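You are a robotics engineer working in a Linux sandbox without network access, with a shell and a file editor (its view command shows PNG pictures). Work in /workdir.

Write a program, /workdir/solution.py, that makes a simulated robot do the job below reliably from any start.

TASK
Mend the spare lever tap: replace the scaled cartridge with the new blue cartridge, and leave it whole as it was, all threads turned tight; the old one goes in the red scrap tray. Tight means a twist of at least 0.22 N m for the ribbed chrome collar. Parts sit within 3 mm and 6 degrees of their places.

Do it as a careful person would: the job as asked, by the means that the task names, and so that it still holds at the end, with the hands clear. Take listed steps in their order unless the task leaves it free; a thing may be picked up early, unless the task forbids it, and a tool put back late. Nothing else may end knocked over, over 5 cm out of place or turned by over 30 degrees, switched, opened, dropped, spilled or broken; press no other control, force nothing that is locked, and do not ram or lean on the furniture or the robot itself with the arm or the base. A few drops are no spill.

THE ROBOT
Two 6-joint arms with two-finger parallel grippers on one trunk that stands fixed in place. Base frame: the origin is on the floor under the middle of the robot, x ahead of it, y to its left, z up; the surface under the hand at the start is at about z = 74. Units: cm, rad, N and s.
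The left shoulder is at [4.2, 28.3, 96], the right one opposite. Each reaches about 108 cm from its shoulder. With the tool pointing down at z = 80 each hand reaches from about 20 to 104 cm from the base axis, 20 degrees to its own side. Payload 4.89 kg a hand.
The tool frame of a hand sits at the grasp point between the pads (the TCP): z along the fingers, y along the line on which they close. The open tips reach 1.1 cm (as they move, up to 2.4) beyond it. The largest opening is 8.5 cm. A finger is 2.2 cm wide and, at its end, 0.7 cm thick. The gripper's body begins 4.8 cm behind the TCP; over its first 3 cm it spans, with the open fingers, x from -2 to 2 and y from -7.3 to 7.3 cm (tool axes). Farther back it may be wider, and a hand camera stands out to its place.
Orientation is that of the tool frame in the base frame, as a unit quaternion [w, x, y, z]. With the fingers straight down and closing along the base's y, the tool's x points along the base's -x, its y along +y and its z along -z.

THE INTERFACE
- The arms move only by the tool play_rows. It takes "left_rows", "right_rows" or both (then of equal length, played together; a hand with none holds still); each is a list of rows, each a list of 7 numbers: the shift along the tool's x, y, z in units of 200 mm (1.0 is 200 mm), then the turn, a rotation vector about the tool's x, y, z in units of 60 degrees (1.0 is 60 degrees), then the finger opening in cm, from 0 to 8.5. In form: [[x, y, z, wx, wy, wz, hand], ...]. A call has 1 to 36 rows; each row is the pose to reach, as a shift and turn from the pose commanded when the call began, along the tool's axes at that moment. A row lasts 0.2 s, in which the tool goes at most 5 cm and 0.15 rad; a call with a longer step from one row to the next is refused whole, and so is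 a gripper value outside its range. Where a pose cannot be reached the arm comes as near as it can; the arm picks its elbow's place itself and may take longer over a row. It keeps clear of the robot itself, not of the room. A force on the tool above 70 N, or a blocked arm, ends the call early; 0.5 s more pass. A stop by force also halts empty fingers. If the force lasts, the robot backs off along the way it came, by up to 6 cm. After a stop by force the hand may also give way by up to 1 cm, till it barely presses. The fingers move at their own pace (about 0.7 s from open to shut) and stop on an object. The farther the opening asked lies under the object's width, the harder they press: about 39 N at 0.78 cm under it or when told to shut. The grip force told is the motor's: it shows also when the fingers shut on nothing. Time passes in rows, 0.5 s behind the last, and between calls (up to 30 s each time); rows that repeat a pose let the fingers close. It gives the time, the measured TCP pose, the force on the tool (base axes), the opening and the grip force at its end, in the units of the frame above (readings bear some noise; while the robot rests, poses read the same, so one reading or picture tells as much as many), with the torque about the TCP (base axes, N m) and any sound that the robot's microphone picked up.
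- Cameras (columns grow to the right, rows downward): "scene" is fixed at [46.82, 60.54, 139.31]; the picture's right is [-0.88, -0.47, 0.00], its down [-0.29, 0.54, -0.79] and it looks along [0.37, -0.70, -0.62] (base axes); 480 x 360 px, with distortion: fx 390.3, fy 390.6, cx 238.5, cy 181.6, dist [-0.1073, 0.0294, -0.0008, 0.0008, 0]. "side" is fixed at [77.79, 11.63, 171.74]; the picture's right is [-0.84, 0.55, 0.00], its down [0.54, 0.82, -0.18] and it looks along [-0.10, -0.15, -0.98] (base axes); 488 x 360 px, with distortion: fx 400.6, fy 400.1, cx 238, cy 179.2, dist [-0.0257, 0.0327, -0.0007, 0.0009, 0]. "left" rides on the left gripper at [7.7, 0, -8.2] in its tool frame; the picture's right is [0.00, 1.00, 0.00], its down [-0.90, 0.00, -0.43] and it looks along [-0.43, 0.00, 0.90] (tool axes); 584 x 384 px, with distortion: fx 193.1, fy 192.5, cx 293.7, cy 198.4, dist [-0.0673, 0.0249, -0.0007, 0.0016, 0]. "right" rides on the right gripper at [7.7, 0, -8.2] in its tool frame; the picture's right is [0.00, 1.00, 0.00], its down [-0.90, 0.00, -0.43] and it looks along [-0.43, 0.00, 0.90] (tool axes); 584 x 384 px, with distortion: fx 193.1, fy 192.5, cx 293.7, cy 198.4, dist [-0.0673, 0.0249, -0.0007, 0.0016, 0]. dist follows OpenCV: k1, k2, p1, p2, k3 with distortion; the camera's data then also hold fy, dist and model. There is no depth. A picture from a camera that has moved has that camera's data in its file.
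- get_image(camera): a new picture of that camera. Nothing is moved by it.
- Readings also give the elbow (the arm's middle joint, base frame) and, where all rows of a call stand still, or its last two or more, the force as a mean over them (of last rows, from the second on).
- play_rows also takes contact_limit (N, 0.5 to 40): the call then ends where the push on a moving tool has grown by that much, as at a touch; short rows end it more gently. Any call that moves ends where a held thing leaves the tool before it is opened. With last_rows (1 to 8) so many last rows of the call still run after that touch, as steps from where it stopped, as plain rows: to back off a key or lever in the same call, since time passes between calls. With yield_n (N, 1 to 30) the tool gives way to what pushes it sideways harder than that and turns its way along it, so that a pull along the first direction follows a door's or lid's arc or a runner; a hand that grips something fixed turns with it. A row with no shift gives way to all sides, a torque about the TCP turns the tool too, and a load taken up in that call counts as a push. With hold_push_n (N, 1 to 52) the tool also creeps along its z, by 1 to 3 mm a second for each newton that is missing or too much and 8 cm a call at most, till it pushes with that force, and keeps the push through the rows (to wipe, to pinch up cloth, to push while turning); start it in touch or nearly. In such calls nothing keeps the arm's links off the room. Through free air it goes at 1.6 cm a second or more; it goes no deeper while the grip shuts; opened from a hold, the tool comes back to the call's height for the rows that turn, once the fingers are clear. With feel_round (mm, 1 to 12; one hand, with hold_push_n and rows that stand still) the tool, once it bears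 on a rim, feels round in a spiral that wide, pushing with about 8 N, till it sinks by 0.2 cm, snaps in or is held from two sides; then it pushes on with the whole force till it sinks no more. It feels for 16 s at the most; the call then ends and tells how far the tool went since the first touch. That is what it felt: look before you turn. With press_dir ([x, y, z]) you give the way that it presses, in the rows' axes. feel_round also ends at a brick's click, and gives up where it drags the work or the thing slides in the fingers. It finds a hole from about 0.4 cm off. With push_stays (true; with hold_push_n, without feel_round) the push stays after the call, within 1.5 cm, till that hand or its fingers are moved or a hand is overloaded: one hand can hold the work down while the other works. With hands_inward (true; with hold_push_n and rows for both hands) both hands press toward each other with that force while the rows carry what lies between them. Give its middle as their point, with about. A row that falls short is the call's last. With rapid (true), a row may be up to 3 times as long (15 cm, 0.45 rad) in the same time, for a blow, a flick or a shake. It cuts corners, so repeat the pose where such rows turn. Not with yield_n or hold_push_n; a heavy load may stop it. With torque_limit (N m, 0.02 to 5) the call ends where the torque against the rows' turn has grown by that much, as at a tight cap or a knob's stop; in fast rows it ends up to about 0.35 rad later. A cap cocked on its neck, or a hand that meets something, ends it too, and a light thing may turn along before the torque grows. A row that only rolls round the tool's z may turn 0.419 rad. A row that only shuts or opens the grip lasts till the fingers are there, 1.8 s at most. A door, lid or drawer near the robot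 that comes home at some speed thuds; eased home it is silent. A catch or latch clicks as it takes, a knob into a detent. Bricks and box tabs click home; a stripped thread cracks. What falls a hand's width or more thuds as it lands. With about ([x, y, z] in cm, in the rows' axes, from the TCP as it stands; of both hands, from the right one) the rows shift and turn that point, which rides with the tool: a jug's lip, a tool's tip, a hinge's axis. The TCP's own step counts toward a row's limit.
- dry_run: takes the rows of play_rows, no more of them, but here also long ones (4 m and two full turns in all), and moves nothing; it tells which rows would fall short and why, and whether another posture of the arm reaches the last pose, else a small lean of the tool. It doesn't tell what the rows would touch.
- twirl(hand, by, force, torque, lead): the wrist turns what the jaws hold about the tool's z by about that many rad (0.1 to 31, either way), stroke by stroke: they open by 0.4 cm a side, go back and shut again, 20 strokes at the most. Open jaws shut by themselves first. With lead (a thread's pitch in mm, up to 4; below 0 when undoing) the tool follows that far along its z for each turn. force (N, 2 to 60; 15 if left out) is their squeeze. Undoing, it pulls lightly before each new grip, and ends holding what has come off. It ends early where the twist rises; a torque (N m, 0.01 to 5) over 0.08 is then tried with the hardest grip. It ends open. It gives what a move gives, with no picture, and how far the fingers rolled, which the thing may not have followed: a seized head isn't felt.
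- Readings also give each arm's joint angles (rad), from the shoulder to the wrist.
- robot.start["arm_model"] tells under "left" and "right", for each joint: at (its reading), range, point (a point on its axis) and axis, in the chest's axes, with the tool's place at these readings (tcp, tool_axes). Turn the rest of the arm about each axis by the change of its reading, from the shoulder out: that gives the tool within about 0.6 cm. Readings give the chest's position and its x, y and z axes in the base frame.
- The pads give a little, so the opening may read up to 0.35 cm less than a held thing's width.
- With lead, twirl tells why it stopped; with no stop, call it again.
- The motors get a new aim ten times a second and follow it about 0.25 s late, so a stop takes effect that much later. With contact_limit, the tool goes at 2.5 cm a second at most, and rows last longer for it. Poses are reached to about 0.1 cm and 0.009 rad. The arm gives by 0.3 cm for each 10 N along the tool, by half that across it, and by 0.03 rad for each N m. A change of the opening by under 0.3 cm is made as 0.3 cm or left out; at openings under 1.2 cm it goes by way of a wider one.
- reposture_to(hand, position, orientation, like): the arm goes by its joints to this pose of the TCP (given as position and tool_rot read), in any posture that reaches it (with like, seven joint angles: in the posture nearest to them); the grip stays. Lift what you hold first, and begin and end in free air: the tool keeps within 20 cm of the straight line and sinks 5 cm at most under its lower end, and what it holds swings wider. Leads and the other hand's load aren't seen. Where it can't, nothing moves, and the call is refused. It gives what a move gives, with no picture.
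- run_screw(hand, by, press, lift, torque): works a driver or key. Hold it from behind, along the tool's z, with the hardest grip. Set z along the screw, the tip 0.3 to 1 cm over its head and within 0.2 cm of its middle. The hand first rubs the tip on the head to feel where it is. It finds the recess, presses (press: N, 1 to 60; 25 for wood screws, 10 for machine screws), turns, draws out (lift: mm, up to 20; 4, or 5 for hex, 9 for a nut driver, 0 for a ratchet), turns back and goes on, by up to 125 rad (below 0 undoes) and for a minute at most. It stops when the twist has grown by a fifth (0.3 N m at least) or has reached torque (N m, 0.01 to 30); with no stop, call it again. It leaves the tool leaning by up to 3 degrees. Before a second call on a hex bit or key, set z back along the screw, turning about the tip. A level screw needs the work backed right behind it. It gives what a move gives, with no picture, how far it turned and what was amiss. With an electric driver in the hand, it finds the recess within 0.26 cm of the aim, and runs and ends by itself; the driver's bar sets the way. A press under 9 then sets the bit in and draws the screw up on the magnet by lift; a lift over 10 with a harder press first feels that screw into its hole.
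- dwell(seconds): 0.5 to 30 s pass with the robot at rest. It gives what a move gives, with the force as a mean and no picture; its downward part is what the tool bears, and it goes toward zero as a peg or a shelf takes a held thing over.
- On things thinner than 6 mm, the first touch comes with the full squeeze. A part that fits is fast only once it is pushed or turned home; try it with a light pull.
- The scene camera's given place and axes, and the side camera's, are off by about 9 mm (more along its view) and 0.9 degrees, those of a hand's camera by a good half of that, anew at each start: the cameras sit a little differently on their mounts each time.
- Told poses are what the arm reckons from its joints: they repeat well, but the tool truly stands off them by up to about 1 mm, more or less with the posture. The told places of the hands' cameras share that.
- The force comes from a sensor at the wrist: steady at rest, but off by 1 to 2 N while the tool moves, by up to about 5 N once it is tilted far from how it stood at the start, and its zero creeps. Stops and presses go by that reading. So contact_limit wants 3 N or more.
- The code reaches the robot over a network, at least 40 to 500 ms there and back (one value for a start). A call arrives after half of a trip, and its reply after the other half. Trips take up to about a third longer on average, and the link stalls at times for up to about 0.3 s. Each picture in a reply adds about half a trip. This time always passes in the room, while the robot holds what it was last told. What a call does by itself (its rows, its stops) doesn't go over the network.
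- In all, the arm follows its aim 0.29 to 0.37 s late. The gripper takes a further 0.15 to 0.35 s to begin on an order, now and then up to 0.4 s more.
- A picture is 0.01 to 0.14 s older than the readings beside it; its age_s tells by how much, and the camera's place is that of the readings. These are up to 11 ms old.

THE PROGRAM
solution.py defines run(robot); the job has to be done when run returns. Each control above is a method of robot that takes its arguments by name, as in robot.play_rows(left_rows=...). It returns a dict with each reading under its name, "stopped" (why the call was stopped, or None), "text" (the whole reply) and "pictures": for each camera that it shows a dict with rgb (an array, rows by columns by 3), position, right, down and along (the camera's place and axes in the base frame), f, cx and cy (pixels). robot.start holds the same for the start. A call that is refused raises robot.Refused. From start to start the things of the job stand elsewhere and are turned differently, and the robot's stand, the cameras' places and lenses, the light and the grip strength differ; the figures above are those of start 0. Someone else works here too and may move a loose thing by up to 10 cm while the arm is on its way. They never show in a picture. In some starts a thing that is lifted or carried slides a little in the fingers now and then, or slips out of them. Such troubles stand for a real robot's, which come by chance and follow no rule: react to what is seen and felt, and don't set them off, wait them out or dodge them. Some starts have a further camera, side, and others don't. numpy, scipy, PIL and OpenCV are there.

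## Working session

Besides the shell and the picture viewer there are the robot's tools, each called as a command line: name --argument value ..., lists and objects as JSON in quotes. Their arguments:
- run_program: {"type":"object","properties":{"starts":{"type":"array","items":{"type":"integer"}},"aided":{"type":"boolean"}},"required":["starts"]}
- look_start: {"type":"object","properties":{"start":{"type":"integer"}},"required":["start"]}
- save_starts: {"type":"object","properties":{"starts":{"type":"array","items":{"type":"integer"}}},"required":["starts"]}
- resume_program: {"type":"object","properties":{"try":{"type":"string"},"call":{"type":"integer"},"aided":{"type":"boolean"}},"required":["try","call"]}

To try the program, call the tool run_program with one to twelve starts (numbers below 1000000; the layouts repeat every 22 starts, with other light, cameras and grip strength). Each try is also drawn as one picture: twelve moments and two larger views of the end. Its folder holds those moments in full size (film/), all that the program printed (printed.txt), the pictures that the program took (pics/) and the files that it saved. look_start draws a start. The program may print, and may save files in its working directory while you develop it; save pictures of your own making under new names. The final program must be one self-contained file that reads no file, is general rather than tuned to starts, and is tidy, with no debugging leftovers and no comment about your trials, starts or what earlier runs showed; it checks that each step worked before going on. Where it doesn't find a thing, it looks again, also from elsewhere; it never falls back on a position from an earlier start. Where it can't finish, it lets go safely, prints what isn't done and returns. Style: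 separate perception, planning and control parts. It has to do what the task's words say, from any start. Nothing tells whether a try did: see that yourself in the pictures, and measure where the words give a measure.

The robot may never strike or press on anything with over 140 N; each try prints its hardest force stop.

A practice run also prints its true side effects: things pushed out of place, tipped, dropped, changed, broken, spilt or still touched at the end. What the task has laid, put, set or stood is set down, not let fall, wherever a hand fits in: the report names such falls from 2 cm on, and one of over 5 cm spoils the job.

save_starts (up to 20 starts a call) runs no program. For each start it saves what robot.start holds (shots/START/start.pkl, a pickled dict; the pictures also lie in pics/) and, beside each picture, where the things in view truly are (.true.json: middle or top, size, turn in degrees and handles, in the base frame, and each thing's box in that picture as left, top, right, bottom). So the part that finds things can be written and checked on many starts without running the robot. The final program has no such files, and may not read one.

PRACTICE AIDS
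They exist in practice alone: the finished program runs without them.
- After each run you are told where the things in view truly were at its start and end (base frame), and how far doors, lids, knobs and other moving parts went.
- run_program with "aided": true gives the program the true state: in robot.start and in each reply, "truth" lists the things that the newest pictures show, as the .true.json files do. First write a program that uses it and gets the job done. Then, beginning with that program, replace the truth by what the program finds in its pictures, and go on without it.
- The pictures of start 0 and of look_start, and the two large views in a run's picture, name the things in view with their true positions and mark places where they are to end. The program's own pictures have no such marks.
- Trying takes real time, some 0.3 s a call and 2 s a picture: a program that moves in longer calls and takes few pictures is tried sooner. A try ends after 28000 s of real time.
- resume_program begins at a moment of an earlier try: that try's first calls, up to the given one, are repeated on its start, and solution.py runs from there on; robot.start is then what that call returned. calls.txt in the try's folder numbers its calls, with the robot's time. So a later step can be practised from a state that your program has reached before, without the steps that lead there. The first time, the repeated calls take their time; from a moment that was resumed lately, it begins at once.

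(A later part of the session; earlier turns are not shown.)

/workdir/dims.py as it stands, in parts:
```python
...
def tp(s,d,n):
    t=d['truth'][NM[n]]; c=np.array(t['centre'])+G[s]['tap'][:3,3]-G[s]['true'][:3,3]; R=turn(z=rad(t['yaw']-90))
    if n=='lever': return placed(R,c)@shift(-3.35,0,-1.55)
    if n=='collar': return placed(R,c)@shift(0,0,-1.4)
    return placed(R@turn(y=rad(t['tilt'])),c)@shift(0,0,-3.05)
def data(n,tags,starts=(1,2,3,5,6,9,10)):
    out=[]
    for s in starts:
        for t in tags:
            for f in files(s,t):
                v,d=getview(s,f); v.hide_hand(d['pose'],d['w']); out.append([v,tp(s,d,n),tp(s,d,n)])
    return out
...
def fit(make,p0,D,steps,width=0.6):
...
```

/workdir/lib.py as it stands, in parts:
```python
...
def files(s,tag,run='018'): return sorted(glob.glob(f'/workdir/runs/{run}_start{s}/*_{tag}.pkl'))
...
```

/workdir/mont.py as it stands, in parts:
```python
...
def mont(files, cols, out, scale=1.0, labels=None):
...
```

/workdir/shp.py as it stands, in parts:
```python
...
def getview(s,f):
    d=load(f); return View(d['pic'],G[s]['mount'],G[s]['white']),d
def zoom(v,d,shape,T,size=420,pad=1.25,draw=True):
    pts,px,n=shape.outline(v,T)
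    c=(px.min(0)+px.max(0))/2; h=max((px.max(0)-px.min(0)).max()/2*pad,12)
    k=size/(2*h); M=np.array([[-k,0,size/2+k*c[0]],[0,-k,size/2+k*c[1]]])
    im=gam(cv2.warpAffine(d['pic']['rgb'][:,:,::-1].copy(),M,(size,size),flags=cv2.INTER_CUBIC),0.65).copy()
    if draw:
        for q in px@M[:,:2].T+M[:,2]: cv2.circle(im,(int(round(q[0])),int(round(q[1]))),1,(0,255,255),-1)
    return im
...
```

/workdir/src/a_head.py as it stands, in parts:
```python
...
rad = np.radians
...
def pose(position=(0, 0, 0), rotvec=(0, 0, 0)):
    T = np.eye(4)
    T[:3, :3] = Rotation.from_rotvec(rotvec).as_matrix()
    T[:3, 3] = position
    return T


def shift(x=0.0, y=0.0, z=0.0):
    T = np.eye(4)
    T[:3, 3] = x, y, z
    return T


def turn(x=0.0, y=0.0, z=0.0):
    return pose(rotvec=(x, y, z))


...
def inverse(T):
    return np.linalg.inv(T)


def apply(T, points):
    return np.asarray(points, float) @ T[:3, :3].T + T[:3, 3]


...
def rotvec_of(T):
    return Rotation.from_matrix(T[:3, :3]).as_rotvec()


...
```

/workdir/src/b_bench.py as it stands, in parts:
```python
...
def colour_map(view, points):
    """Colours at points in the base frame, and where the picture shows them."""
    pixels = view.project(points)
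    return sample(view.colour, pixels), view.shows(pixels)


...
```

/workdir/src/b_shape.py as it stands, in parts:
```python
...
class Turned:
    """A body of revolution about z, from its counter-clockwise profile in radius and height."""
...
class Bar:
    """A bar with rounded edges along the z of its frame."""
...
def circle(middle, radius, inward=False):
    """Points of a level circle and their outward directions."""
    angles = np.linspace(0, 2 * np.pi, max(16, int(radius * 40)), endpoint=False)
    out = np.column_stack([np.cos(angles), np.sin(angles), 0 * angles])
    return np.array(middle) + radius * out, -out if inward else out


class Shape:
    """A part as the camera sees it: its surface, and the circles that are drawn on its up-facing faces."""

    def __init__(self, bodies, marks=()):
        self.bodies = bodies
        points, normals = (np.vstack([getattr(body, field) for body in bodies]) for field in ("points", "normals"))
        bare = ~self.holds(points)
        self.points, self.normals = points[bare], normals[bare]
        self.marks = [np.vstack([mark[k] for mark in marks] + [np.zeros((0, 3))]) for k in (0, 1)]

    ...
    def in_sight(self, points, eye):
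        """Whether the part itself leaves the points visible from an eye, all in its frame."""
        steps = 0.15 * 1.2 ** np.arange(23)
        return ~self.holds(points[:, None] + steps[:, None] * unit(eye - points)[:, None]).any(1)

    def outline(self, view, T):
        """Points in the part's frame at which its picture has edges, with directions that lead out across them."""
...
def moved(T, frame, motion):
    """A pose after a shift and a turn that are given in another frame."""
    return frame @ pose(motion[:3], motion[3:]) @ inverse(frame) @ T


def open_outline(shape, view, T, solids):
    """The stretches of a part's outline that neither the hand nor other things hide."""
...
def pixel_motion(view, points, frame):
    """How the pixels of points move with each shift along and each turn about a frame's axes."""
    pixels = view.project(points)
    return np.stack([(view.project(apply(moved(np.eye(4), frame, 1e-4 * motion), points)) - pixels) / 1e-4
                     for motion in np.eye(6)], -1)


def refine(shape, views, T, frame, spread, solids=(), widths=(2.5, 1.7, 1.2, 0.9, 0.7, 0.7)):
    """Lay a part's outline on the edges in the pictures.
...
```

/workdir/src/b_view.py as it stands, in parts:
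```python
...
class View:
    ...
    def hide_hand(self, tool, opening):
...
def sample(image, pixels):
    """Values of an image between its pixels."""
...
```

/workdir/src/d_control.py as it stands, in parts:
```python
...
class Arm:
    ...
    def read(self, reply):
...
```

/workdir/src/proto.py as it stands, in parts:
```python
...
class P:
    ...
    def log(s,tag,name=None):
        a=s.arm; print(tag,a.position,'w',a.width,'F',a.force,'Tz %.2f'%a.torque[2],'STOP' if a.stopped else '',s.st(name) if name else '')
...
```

View /workdir/v/a.png

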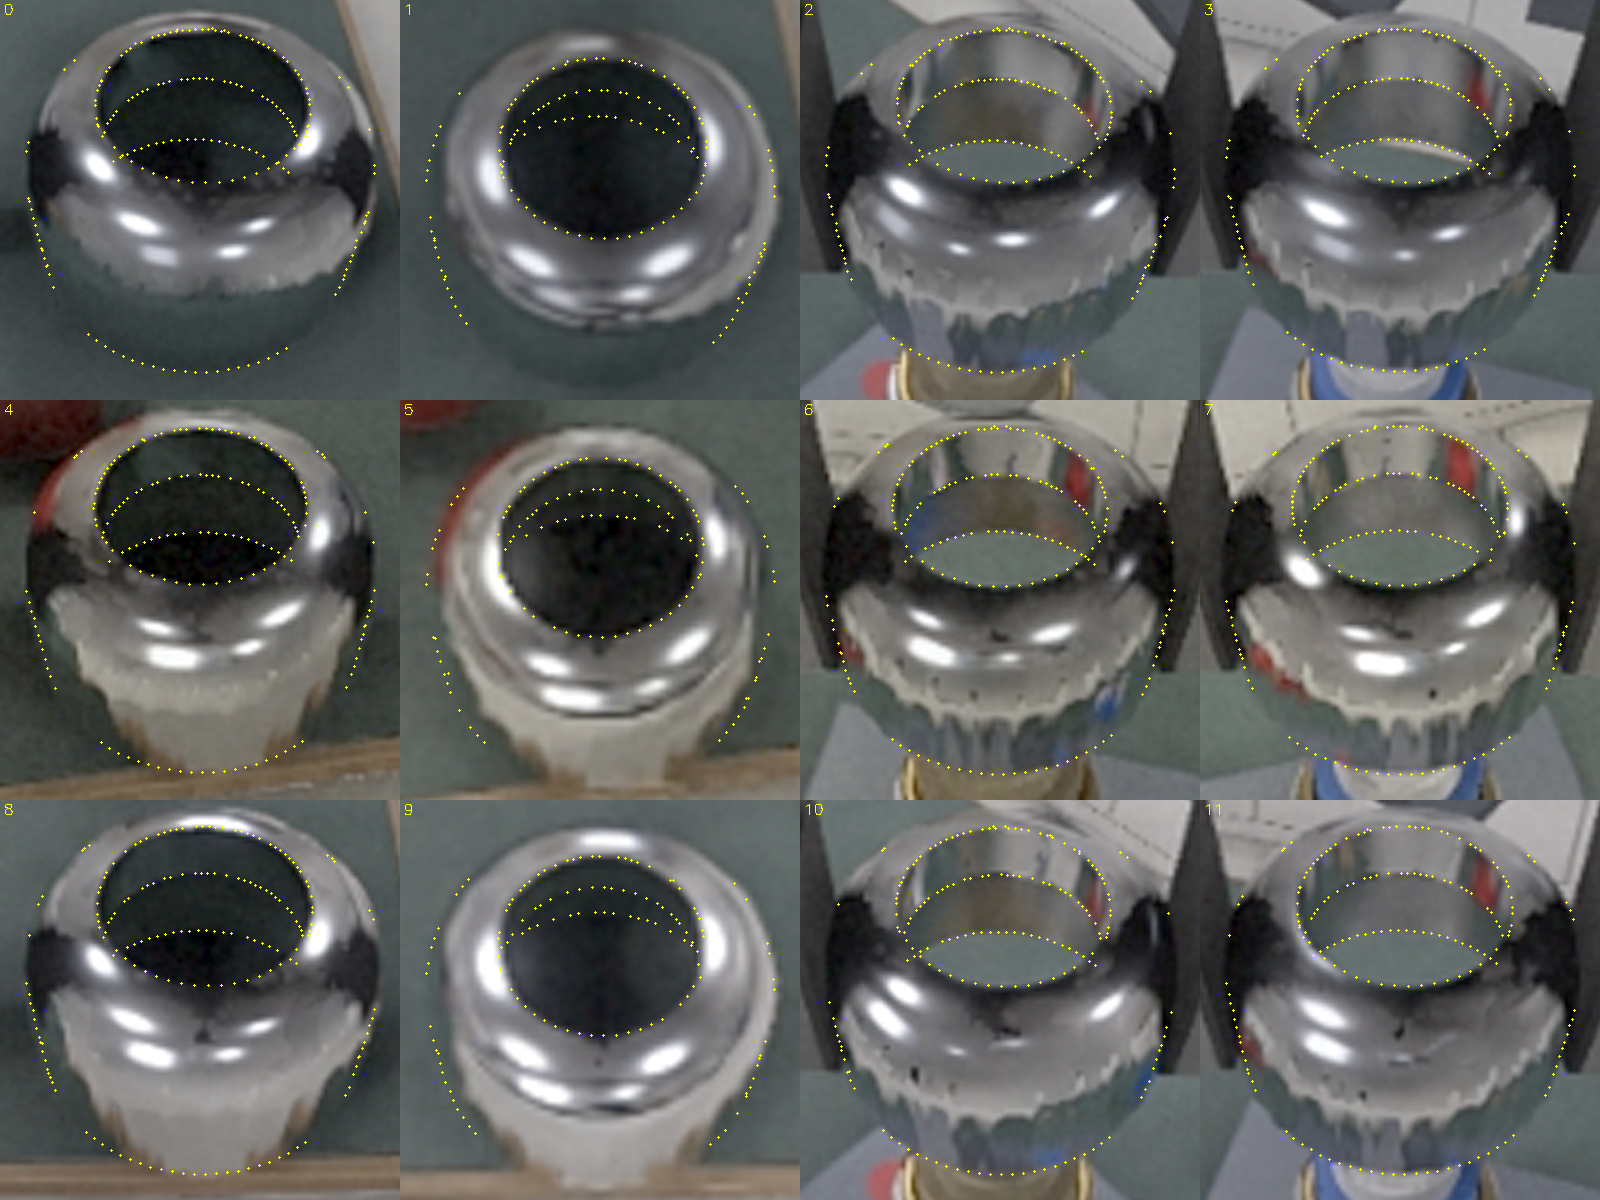

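```bash
cd /workdir && cat > t2.py <<'E'
from dims import *
def collar(p):
    r,h,rh,hl,ri,r1,r2,z1=p
    return Shape([Turned([(ri,0),(r,0),(r,z1,1.0),(r1,2.3,1.0),(r2,2.72,0.8),(rh+0.12,h,0.2),(rh,h),(rh,hl),(ri,hl)])],[circle((0,0,h),rh,True)])
p=fit(collar,[2.46,2.92,1.37,2.05,2.14,2.3,1.95,1.6],data('collar',['pre_col','at_col','set_col','off_collar','lifted_col','over_col']),[.02,.02,.02,.05,.03,.03,.03,.1])
K=collar(p); ims=[]
for s in (1,4):
  for tag in ('at_col','pre_col','off_collar','over_col'):
    v,d=getview(s,files(s,tag)[0]); v.hide_hand(d['pose'],d['w']); T=tp(s,d,'collar'); T2,sh=refine(K,[v],T,T,[.2,.2,.02,.005,.005,.01]); print(s,tag,T2[:3,3]-T[:3,3],sh,(inverse(d['pose'])@T2)[:3,3])
    ims.append(zoom(v,d,K,T2,pad=1.15,size=400))
mont(ims,4,'v/a.png')
E
python t2.py
```

```text
0.565 [2.48, 2.92, 1.37, 2.05, 2.14, 2.39, 2.01, 0.5] [-0.018 -0.029  0.005]
0.569 [2.48, 2.92, 1.37, 2.05, 2.14, 2.39, 2.01, 0.5] [-0.018 -0.027 -0.   ]
0.575 [2.47, 2.92, 1.36, 2.05, 2.14, 2.39, 2.01, 0.5] [-0.018 -0.027 -0.   ]
0.576 [2.47, 2.92, 1.36, 2.075, 2.14, 2.375, 2.025, 0.5] [-0.015 -0.027  0.002]
0.577 [2.47, 2.925, 1.36, 2.062, 2.148, 2.382, 2.025, 0.55] [-0.012 -0.027  0.001]
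1 at_col [0.007 0.042 0.004] 0.5979634684055942 [-0.078  0.045  2.428]
1 pre_col [-0.001  0.001  0.001] 0.46501005968160425 [-0.135  0.014  8.359]
1 off_collar [-0.007 -0.02  -0.001] 0.6778730554664569 [-0.03  -0.028  2.272]
1 over_col [ 0.033  0.045 -0.007] 0.6944561512967299 [-0.056  0.02   2.428]
4 at_col [-0.042 -0.01   0.017] 0.4656469989494134 [ 0.02  -0.176  2.402]
4 pre_col [-0.06 -0.07 -0.  ] 0.4820108834447585 [ 0.046 -0.219  8.399]
4 off_collar [-0.049  0.007  0.001] 0.5815296699543616 [-0.006  0.038  2.378]
4 over_col [ 0.052 -0.013  0.001] 0.6026880995658225 [ 0.062 -0.011  2.428]
```

View /workdir/v/a.png

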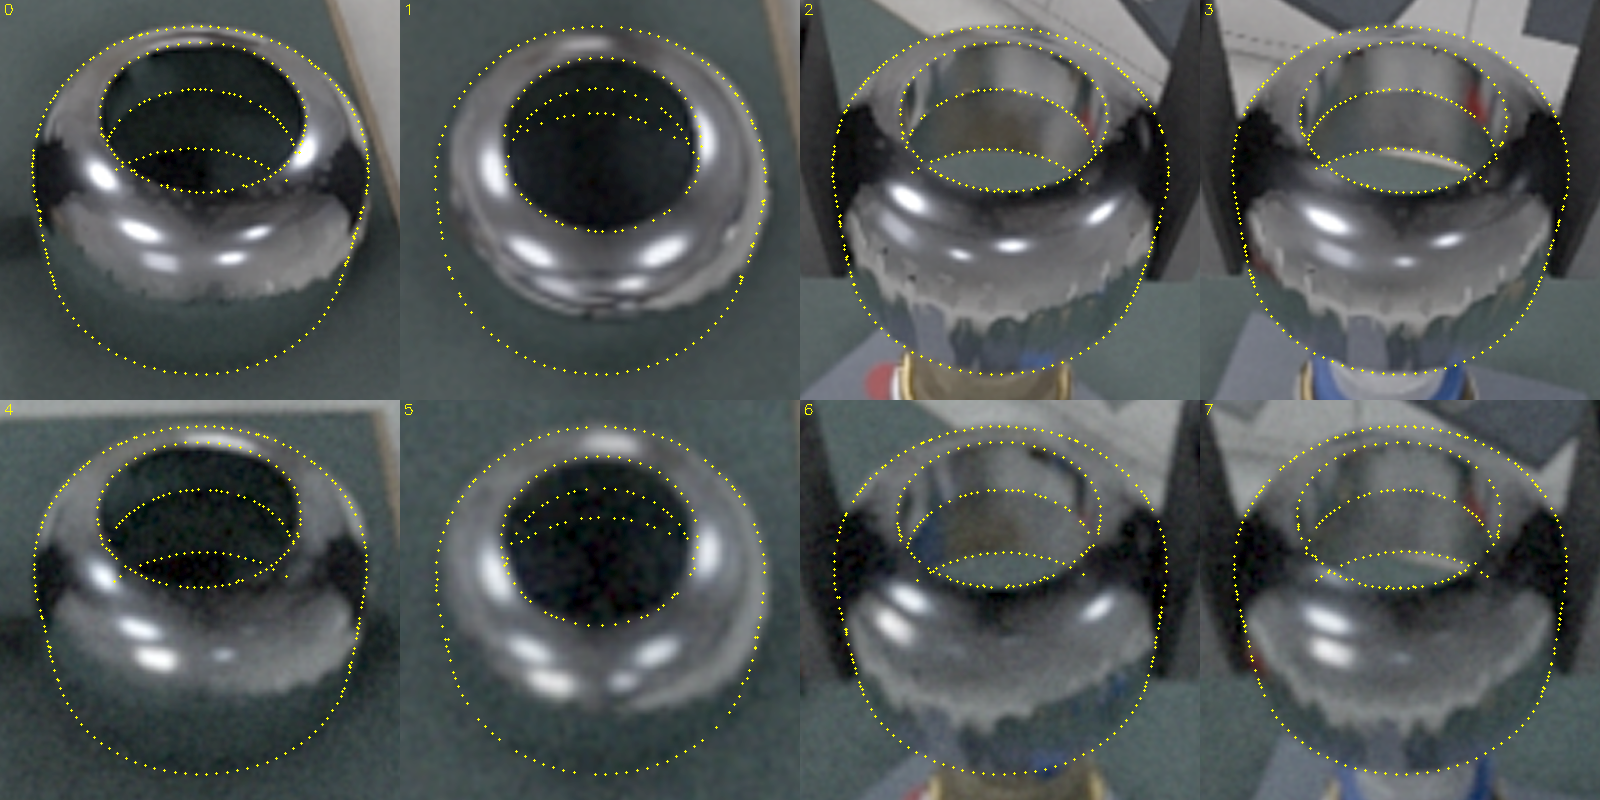

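```bash
cd /workdir && cat >> src/b_shape.py <<'E'
def bar_between(start, end, half):
    """A bar in the x-z plane from one (x, z) to another."""
    dx, dz = np.subtract(end, start)
    return Bar(pose((start[0], 0, start[1]), (0, np.arctan2(dx, dz), 0)), half, np.hypot(dx, dz), 0.12)


def make_shapes():
    cartridge = Shape(
        [Turned([(0, 0), (1.74, 0, 0.14), (1.74, 3.43, 0.14), (1.285, 3.43), (1.285, 4.61), (0, 4.61)]),
         Bar(shift(z=4.4), (0.45, 0.45), 2.02, 0.08)],
        [circle((0, 0, 3.43), 1.3), circle((0, 0, 4.61), 1.27), *(circle(dot, 0.31) for dot in NECK_DOTS)])
    collar = Shape(
        [Turned([(2.15, 0), (2.47, 0), (2.47, 1.0, 1.0), (2.38, 2.3, 1.0), (2.02, 2.72, 0.8), (1.48, 2.92, 0.2),
                 (1.36, 2.92), (1.36, 2.06), (2.15, 2.06)])],
        [circle((0, 0, 2.92), 1.36, inward=True)])
    lever = Shape(
        [Turned([(0, 0), (2.04, 0), (2.04, 2.28, 0.9), (1.0, 3.05, 1.5), (0, 3.15)]),
         bar_between((1.0, 2.18), (3.5, 2.65), (0.2, 0.86)), bar_between((3.4, 2.63), (8.75, 2.92), (0.2, 0.86))])
    return {"old cartridge": cartridge, "new cartridge": cartridge, "collar": collar, "lever": lever}


E
cat >> src/a_parts.py <<'E'
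NECK_DOTS = np.array([(0, -0.84, 4.61), (0, 0.84, 4.61)])

E
cat > src/b_find.py <<'E'
def outline_scores(shape, view, T, frame, motions, solids):
    """How well the picture's edges bear out a part's outline after each of many small motions."""
    points, pixels, across = open_outline(shape, view, T, solids)
    if len(points) < 20:
        return np.zeros(len(motions))
    soft = cv2.GaussianBlur(np.log(view.rgb), (0, 0), 1.0)
    slopes = [cv2.Sobel(soft, cv2.CV_32F, *order, scale=1 / 8) for order in ((1, 0), (0, 1))]
    places = pixels + np.einsum("nik,mk->mni", pixel_motion(view, points, frame), motions)
    right, down = (sample(slope, places) for slope in slopes)
    crossing = np.sum((right * across[:, :1] + down * across[:, 1:]) ** 2, -1)
    return np.mean(crossing ** 2 / (np.sum(right ** 2 + down ** 2, -1) + 0.03 ** 2) / (crossing + 1e-9), 1)


def spin_by_dots(shape, views, T):
    """A cartridge's pose turned about its axis till its two dots match, and how clearly they do (0 to 1)."""
    angles = rad(np.arange(0, 360, 3))
    patch = np.vstack([circle((0, 0, 0), 0.17)[0][::2], [(0, 0, 0)]])
    scores = np.zeros(len(angles))
    for view, (dot, feature) in itertools.product(views, zip(NECK_DOTS, (redness, blueness))):
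        points = np.array([apply(turn(z=angle), dot + patch) for angle in angles])
        colour, seen = colour_map(view, apply(T, points))
        seen &= shape.in_sight(points.reshape(-1, 3), apply(inverse(T), view.eye)).reshape(seen.shape)
        scores += np.mean(seen * (feature(colour) - 0.15), 1) / len(views)
    scores = ndimage.gaussian_filter1d(scores, 1.5, mode="wrap")
    return T @ turn(z=angles[np.argmax(scores)]), float(scores.max())


def find_held(shape, view, tool, expected, solids):
    """Pose of a part between the jaws, which may have slid and swung there, and the share of its outline seen."""
    steady = refine(shape, [view], expected, tool, (0.03, 0.04, 0.03, 0.004, 0.004, 0.02), solids, (1.0, 0.7, 0.7))
    motions = np.array([(x, 0, z, 0, swing, 0) for x in np.arange(-1.2, 1.21, 0.12)
                        for z in np.arange(-0.6, 1.81, 0.12) for swing in np.arange(-0.24, 0.25, 0.06)])
    scores = outline_scores(shape, view, expected, tool, motions, solids)
    trials = [np.zeros(6)]
    for _ in range(3):
        trials.append(motions[np.argmax(scores)])
        scores[np.abs((motions - trials[-1]) / (0.3, 1, 0.3, 1, 0.13, 1)).max(1) < 1] = 0
    slid = max((refine(shape, [view], moved(expected, tool, motion), tool, (0.3, 0.05, 0.3, 0.015, 0.06, 0.06),
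                       solids, (1.7, 1.2, 0.9, 0.7, 0.7)) for motion in trials), key=lambda fit: fit[1])
    return slid if slid[1] > steady[1] + 0.04 else steady


E
cat > t2.py <<'E'
from dims import *
SH=make_shapes(); FULL={'lever':'lever','collar':'collar','new':'new cartridge','old':'old cartridge'}
rng=np.random.default_rng(0)
for n,tags in [('new',['over_new','lifted_new']),('collar',['over_col','off_collar']),('lever',['over_lev','off_lever']),('old',['off_old'])]:
  for tag in tags:
    E0=[];E1=[];SHR=[]; t=time.time()
    for s in S18:
        for f in files(s,tag):
            v,d=getview(s,f); v.hide_hand(d['pose'],d['w']); T=tp(s,d,n)
            if d['w']<1: continue
            T0,sh0=find_held(SH[FULL[n]],v,d['pose'],T,())
            e=inverse(d['pose'])@T0@inverse(T)@d['pose']; E0.append([*(d['pose'][:3,:3].T@(T0-T)[:3,3]),*np.degrees(rotvec_of(e))]); SHR.append(sh0)
            for k in range(3):
                m=np.array([rng.uniform(-.5,.5),0,rng.uniform(-1,0),0,rng.uniform(-.12,.12),rng.uniform(-.03,.03)])
                T1,sh=find_held(SH[FULL[n]],v,d['pose'],moved(T,d['pose'],m),())
                e=inverse(d['pose'])@T1@inverse(T)@d['pose']; E1.append([*(d['pose'][:3,:3].T@(T1-T)[:3,3]),*np.degrees(rotvec_of(e))])
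    E0=np.array(E0);E1=np.array(E1)
    print(tag,'%.2fs'%((time.time()-t)/len(E0)/4),'share',np.round(SHR,2)); print('  steady',E0.mean(0),np.abs(E0).max(0)); print('  slid',E1.mean(0),E1.std(0),np.abs(E1).max(0))
E
python t2.py
```

```text
over_new 0.20s share [0.73 0.66 0.72 0.63 0.71 0.75 0.66 0.57 0.67 0.73]
  steady [ 0.009  0.038  0.042 -0.234  0.89  -0.261] [0.112 0.197 0.146 3.632 3.322 0.905]
  slid [ 0.01   0.037  0.051 -0.298  0.919 -0.281] [0.069 0.066 0.097 1.345 2.126 0.839] [0.173 0.2   0.422 3.707 9.588 2.723]
lifted_new 0.21s share [0.72 0.73 0.74 0.6  0.71 0.73 0.79 0.67 0.58 0.77 0.68]
  steady [-0.012  0.04   0.01   0.122 -0.034 -0.051] [0.061 0.083 0.106 1.555 0.893 0.487]
  slid [-0.008  0.038  0.019  0.189  0.301 -0.091] [0.04  0.027 0.057 0.536 0.62  0.695] [0.089 0.09  0.126 1.554 1.563 1.784]
over_col 0.19s share [0.69 0.58 0.64 0.6  0.71 0.69 0.6  0.59 0.66 0.64]
  steady [-0.014  0.022 -0.006 -0.013 -0.013  0.004] [0.033 0.066 0.019 0.087 0.201 0.117]
  slid [-0.027  0.026  0.003 -0.096 -0.046 -0.128] [0.033 0.035 0.021 0.189 0.369 0.862] [0.07  0.072 0.054 0.522 0.9   1.707]
off_collar 0.19s share [0.73 0.67 0.69 0.72 0.57 0.64 0.76 0.64 0.52 0.66 0.71]
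  steady [-0.013  0.026 -0.016  0.004  0.     0.001] [0.07  0.057 0.054 0.063 0.118 0.048]
  slid [-0.004  0.026 -0.028  0.04   0.055 -0.155] [0.035 0.022 0.03  0.174 0.253 1.078] [0.097 0.06  0.085 0.337 0.504 2.339]
over_lev 0.23s share [0.64 0.68 0.72 0.6  0.65 0.68 0.61 0.68 0.64]
  steady [-0.067  0.031  0.072  0.087 -2.467 -0.199] [0.276 0.069 0.232 0.429 5.967 0.934]
  slid [-0.162  0.033  0.111 -0.081 -5.809 -0.191] [0.097 0.024 0.084 0.398 2.943 0.551] [ 0.359  0.074  0.257  1.002 10.634  1.175]
off_lever 0.23s share [0.71 0.64 0.58 0.74 0.64 0.69 0.64 0.67 0.59 0.71 0.68 0.59]
  steady [-0.142  0.05   0.139 -0.233 -3.038 -0.137] [0.448 0.109 0.621 0.769 9.18  0.992]
  slid [-0.227  0.042  0.193 -0.195 -5.203 -0.296] [0.237 0.036 0.27  0.385 2.817 0.573] [ 1.391  0.111  1.269  0.837 11.41   1.846]
off_old 0.20s share [0.68 0.64 0.62 0.7  0.62 0.65 0.68 0.63 0.59 0.69 0.67]
  steady [-0.009  0.022 -0.006 -0.001  0.026 -0.148] [0.051 0.072 0.034 0.063 0.109 0.276]
  slid [-0.009  0.021  0.073 -0.006  1.318 -0.277] [0.044 0.031 0.054 0.202 0.383 0.549] [0.089 0.076 0.156 0.462 2.286 1.562]
```

```bash
cd /workdir && cat > t2.py <<'E'
from dims import *
SH=make_shapes(); ims=[]
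for s,tag in [(1,'off_lever'),(2,'over_lev'),(3,'over_lev'),(7,'off_lever'),(9,'at_lev'),(4,'over_lev')]:
    v,d=getview(s,files(s,tag)[0]); T=tp(s,d,'lever')
    pts,px,n=SH['lever'].outline(v,T); im=gam(cv2.resize(d['pic']['rgb'][:,:,::-1],None,fx=3,fy=3,interpolation=cv2.INTER_CUBIC),0.6).copy()
    for q in px[::2]: cv2.circle(im,(int(round(q[0]*3+1)),int(round(q[1]*3+1))),1,(0,255,255),-1)
    c=int(px[:,0].mean()*3); ims.append(im[::-1,c-160:c+160][150:].copy())
mont(ims,6,'v/a.png')
E
python t2.py
```

```text
(no output)
```

View /workdir/v/a.png

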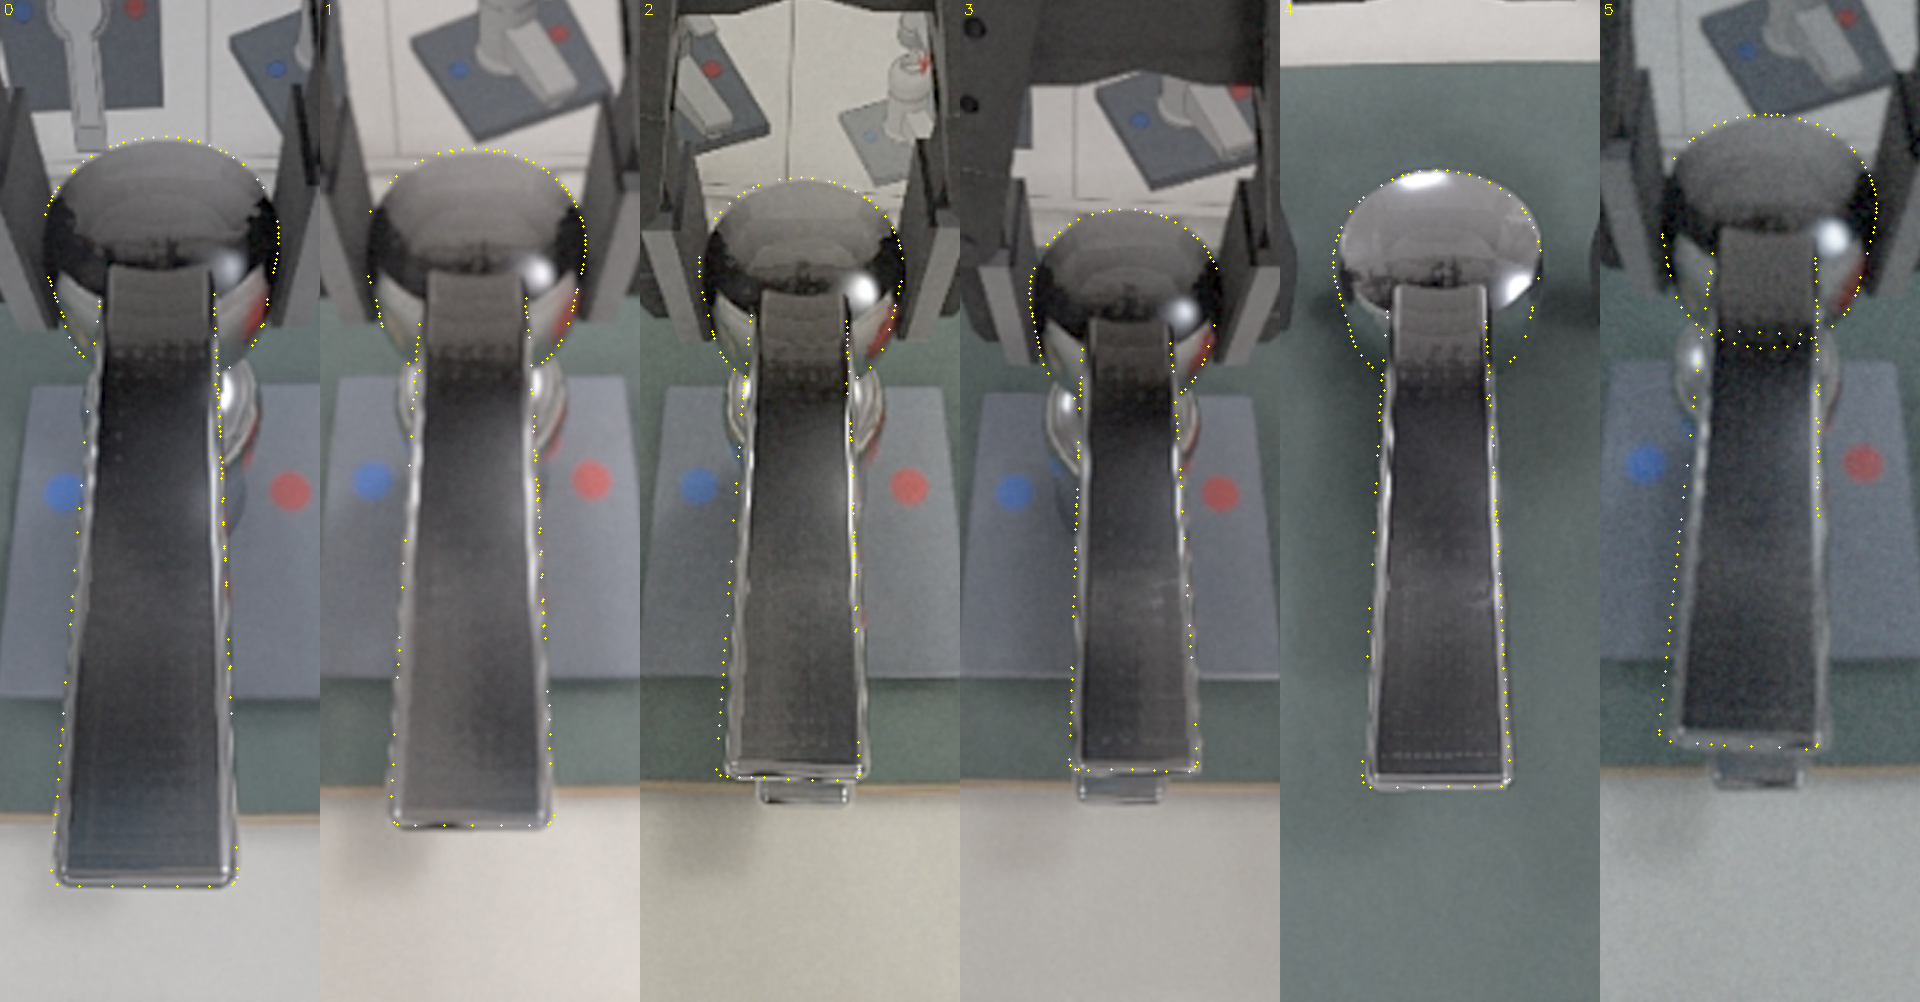

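```bash
cd /workdir && python - <<'E'
s=open('src/b_shape.py').read()
s=s.replace('''class Shape:
    """A part as the camera sees it: its surface, and the circles that are drawn on its up-facing faces."""''','''def stroke(start, end, out):
    """Points of a straight line and its outward direction."""
    points = np.linspace(start, end, int(np.linalg.norm(np.subtract(end, start)) / 0.08))
    return points, np.tile(out, (len(points), 1))


class Shape:
    """A part as the camera sees it: its surface, and the lines that show on its up-facing faces."""''')
open('src/b_shape.py','w').write(s)
E
cat > t2.py <<'E'
from dims import *
def lever(p):
    r,h1,h,rr,w,z0,t,L,z1,xk,zr,wi,le,xr=p
    zz=zr+(z0-zr)*(xr-1)/(xk-1)+t
    return Shape([Turned([(0,0),(r,0),(r,h1,rr),(1.0,h-0.1,1.5),(0,h)]),bar_between((1.0,zr),(xk+0.1,z0+0.02),(t,w)),bar_between((xk,z0),(L,z1),(t,w))],
      [*(stroke((xk,sg*wi,z0+t),(L-le,sg*wi,z1+t),(0,sg,0)) for sg in (-1,1)),*(stroke((xr,sg*wi,zz+.02),(xk,sg*wi,z0+t),(0,sg,0)) for sg in (-1,1)),stroke((L-le,-wi,z1+t),(L-le,wi,z1+t),(1,0,0))])
D=data('lever',['grip_lever_tap','over_lev','at_lev','pre_lev'],(1,2,3,5,6,9,10))+data('lever',['cal'],(1,3))
import dims
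p=fit(lever,[2.04,2.275,3.15,0.9,0.88,2.63,0.2,8.75,2.92,3.4,2.18,0.72,0.17,2.0],D,[.03,.1,.04,.1,.02,.04,.03,.03,.04,.2,.08,.02,.03,0])
E
python t2.py
```

```text
0.629 [2.04, 2.275, 3.11, 0.9, 0.86, 2.63, 0.2, 8.75, 2.88, 3.4, 2.18, 0.72, 0.17, 2.0] [-0.003 -0.02  -0.009]
0.632 [2.04, 2.275, 3.11, 0.9, 0.86, 2.63, 0.2, 8.75, 2.88, 3.4, 2.18, 0.72, 0.17, 2.0] [-0.001 -0.018 -0.004]
0.632 [2.04, 2.275, 3.09, 0.9, 0.86, 2.63, 0.185, 8.75, 2.88, 3.4, 2.18, 0.72, 0.17, 2.0] [-0.001 -0.018 -0.004]
0.633 [2.04, 2.275, 3.07, 0.9, 0.86, 2.61, 0.185, 8.75, 2.88, 3.3, 2.18, 0.72, 0.17, 2.0] [-0.001 -0.018 -0.002]
0.636 [2.047, 2.275, 3.06, 0.875, 0.865, 2.6, 0.185, 8.75, 2.89, 3.3, 2.18, 0.715, 0.17, 2.0] [-0.001 -0.017 -0.001]
```

```bash
cd /workdir && python - <<'E'
s=open('src/b_shape.py').read()
a=s.index("    lever = Shape("); b=s.index('    return {"old cartridge"')
s=s[:a]+'''    lever = Shape(
        [Turned([(0, 0), (2.05, 0), (2.05, 2.28, 0.88), (1.0, 2.97, 1.5), (0, 3.07)]),
         bar_between((1.0, 2.18), (3.4, 2.62), (0.19, 0.865)), bar_between((3.3, 2.6), (8.75, 2.89), (0.19, 0.865))],
        [stroke((8.58, -0.715, 3.08), (8.58, 0.715, 3.08), (1, 0, 0)),
         *(stroke((x0, side * 0.715, z0), (x1, side * 0.715, z1), (0, side, 0)) for side in (-1, 1)
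           for x0, z0, x1, z1 in ((2.0, 2.57, 3.3, 2.79), (3.3, 2.79, 8.58, 3.08)))])
'''+s[b:]
open('src/b_shape.py','w').write(s)
E
cat > t2.py <<'E'
from dims import *
SH=make_shapes(); FULL={'lever':'lever','collar':'collar','new':'new cartridge','old':'old cartridge'}
rng=np.random.default_rng(0)
for n,tags in [('lever',['over_lev','off_lever','lifted_lev'])]:
  for tag in tags:
    E0=[];E1=[];SHR=[]; t=time.time()
    for s in S18:
        for f in files(s,tag):
            v,d=getview(s,f); v.hide_hand(d['pose'],d['w']); T=tp(s,d,n)
            if d['w']<1: continue
            T0,sh0=find_held(SH[FULL[n]],v,d['pose'],T,())
            e=inverse(d['pose'])@T0@inverse(T)@d['pose']; E0.append([*(d['pose'][:3,:3].T@(T0-T)[:3,3]),*np.degrees(rotvec_of(e))]); SHR.append(sh0)
            for k in range(3):
                m=np.array([rng.uniform(-.5,.5),0,rng.uniform(-1,0),0,rng.uniform(-.12,.12),rng.uniform(-.03,.03)])
                T1,sh=find_held(SH[FULL[n]],v,d['pose'],moved(T,d['pose'],m),())
                e=inverse(d['pose'])@T1@inverse(T)@d['pose']; E1.append([*(d['pose'][:3,:3].T@(T1-T)[:3,3]),*np.degrees(rotvec_of(e))])
                if abs(E1[-1][4])>3 or abs(E1[-1][0])>0.15: print('   ',s,m,np.round(E1[-1],2),round(sh,2),round(sh0,2))
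    E0=np.array(E0);E1=np.array(E1)
    print(tag,'%.2fs'%((time.time()-t)/len(E0)/4),'share',np.round(SHR,2)); print('  steady',E0.mean(0),np.abs(E0).max(0)); print('  slid',E1.mean(0),E1.std(0),np.abs(E1).max(0))
E
python t2.py
```

```text
    9 [-0.485  0.    -0.136  0.     0.115  0.027] [ 0.02 -0.    0.03  0.17  4.43  0.16] 0.58 0.73
over_lev 0.31s share [0.69 0.62 0.69 0.6  0.69 0.7  0.57 0.73 0.69]
  steady [-0.001  0.03   0.02   0.003 -0.042 -0.007] [0.051 0.053 0.046 0.024 0.222 0.53 ]
  slid [-0.012  0.03   0.039  0.042 -0.043 -0.012] [0.047 0.019 0.044 0.18  1.014 0.369] [0.129 0.075 0.134 0.418 4.432 0.525]
    4 [ 0.444  0.    -0.873  0.     0.088 -0.026] [-0.04  0.05 -0.02  0.66 -3.71 -0.38] 0.55 0.62
    16 [ 0.314  0.    -0.397  0.     0.037  0.025] [-0.17  0.11  0.63 -0.55  3.83 -0.87] 0.54 0.54
off_lever 0.30s share [0.74 0.7  0.59 0.7  0.62 0.69 0.7  0.68 0.57 0.75 0.7  0.54]
  steady [-0.001  0.038  0.013 -0.009 -0.056 -0.025] [0.038 0.067 0.047 0.039 0.159 0.232]
  slid [-0.027  0.044  0.046 -0.091 -0.32  -0.072] [0.05  0.036 0.108 0.232 0.98  0.208] [0.174 0.112 0.635 0.656 3.832 0.871]
    2 [-0.361  0.    -0.296  0.     0.077  0.029] [-0.09  0.06  0.09 -0.25 -3.89 -0.07] 0.56 0.61
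    6 [ 0.064  0.    -0.516  0.     0.096 -0.025] [-0.23  0.1   0.24 -0.26  0.87  0.1 ] 0.64 0.66
lifted_lev 0.30s share [0.65 0.61 0.72 0.57 0.67 0.66 0.66 0.56 0.71 0.68]
  steady [ 0.003  0.026  0.023  0.01  -0.012 -0.136] [0.056 0.085 0.061 0.105 0.153 0.588]
  slid [-0.021  0.026  0.052  0.101 -0.165 -0.166] [0.065 0.036 0.056 0.289 0.945 0.315] [0.229 0.103 0.242 1.054 3.886 0.671]
```

```bash
cd /workdir && wc -l src/* && cat src/b_find.py | head -5 && tail -12 src/a_parts.py && cat runs/018_start0/printed.txt | tail -8 | cut -c1-250; ls runs | tail -20
```

```text
  109 src/a_head.py
   33 src/a_parts.py
  156 src/b_bench.py
   42 src/b_find.py
  213 src/b_shape.py
   90 src/b_view.py
  226 src/c_plan.py
  123 src/d_control.py
   13 src/exw.py
  191 src/proto.py
 1196 total
def outline_scores(shape, view, T, frame, motions, solids):
    """How well the picture's edges bear out a part's outline after each of many small motions."""
    points, pixels, across = open_outline(shape, view, T, solids)
    if len(points) < 20:
        return np.zeros(len(motions))
HANDLE_HALF, HANDLE_END = 0.95, 8.8
SEAT = {"old cartridge": 6.3, "new cartridge": 6.3, "collar": 7.6, "lever": 11.05}
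THREAD_PITCH = 0.15


BOARD_HALF = (13.45, 30.95)
BOARD_TINT = (-0.163, 0.015)
PLATE_DOTS = np.array([(0, -4.49, 1.48), (0, 4.49, 1.48)])
DOT_RADIUS = 0.85

NECK_DOTS = np.array([(0, -0.84, 4.61), (0, 0.84, 4.61)])

pull [76.49  0.96 87.12] w 3.5 F [ -0.8  -0.2 -11.3] Tz -0.02  ([76.5, 1.0, 85.3], -90.0, 0)
set [75.15 19.44 80.66] w 3.5 F [-0.7 -0.4  0.6] Tz 0.01 STOP ([75.2, 19.5, 78.8], -90.0, 0)
  now ([74.7, 19.5, 78.7], -90.0, 7)
new tilt 0
grip [ 78.79 -18.76  78.96] w 3.5 F [0.5 0.2 0.5] Tz 0.00  ([78.9, -18.7, 78.3], -91.0, 8)
   text ['heard: thud']
   stop stopped in row 11 (right hand): the held thing left the tool; the commanded pose is now the measured one 190.4
TROUBLE the right hand did not get to [76.5  0.9 88.8]
017_start11
017_start14
017_start17
017_start2
017_start30
017_start43
017_start5
017_start8
018_start0
018_start1
018_start10
018_start16
018_start2
018_start3
018_start4
018_start5
018_start6
018_start7
018_start8
018_start9
```

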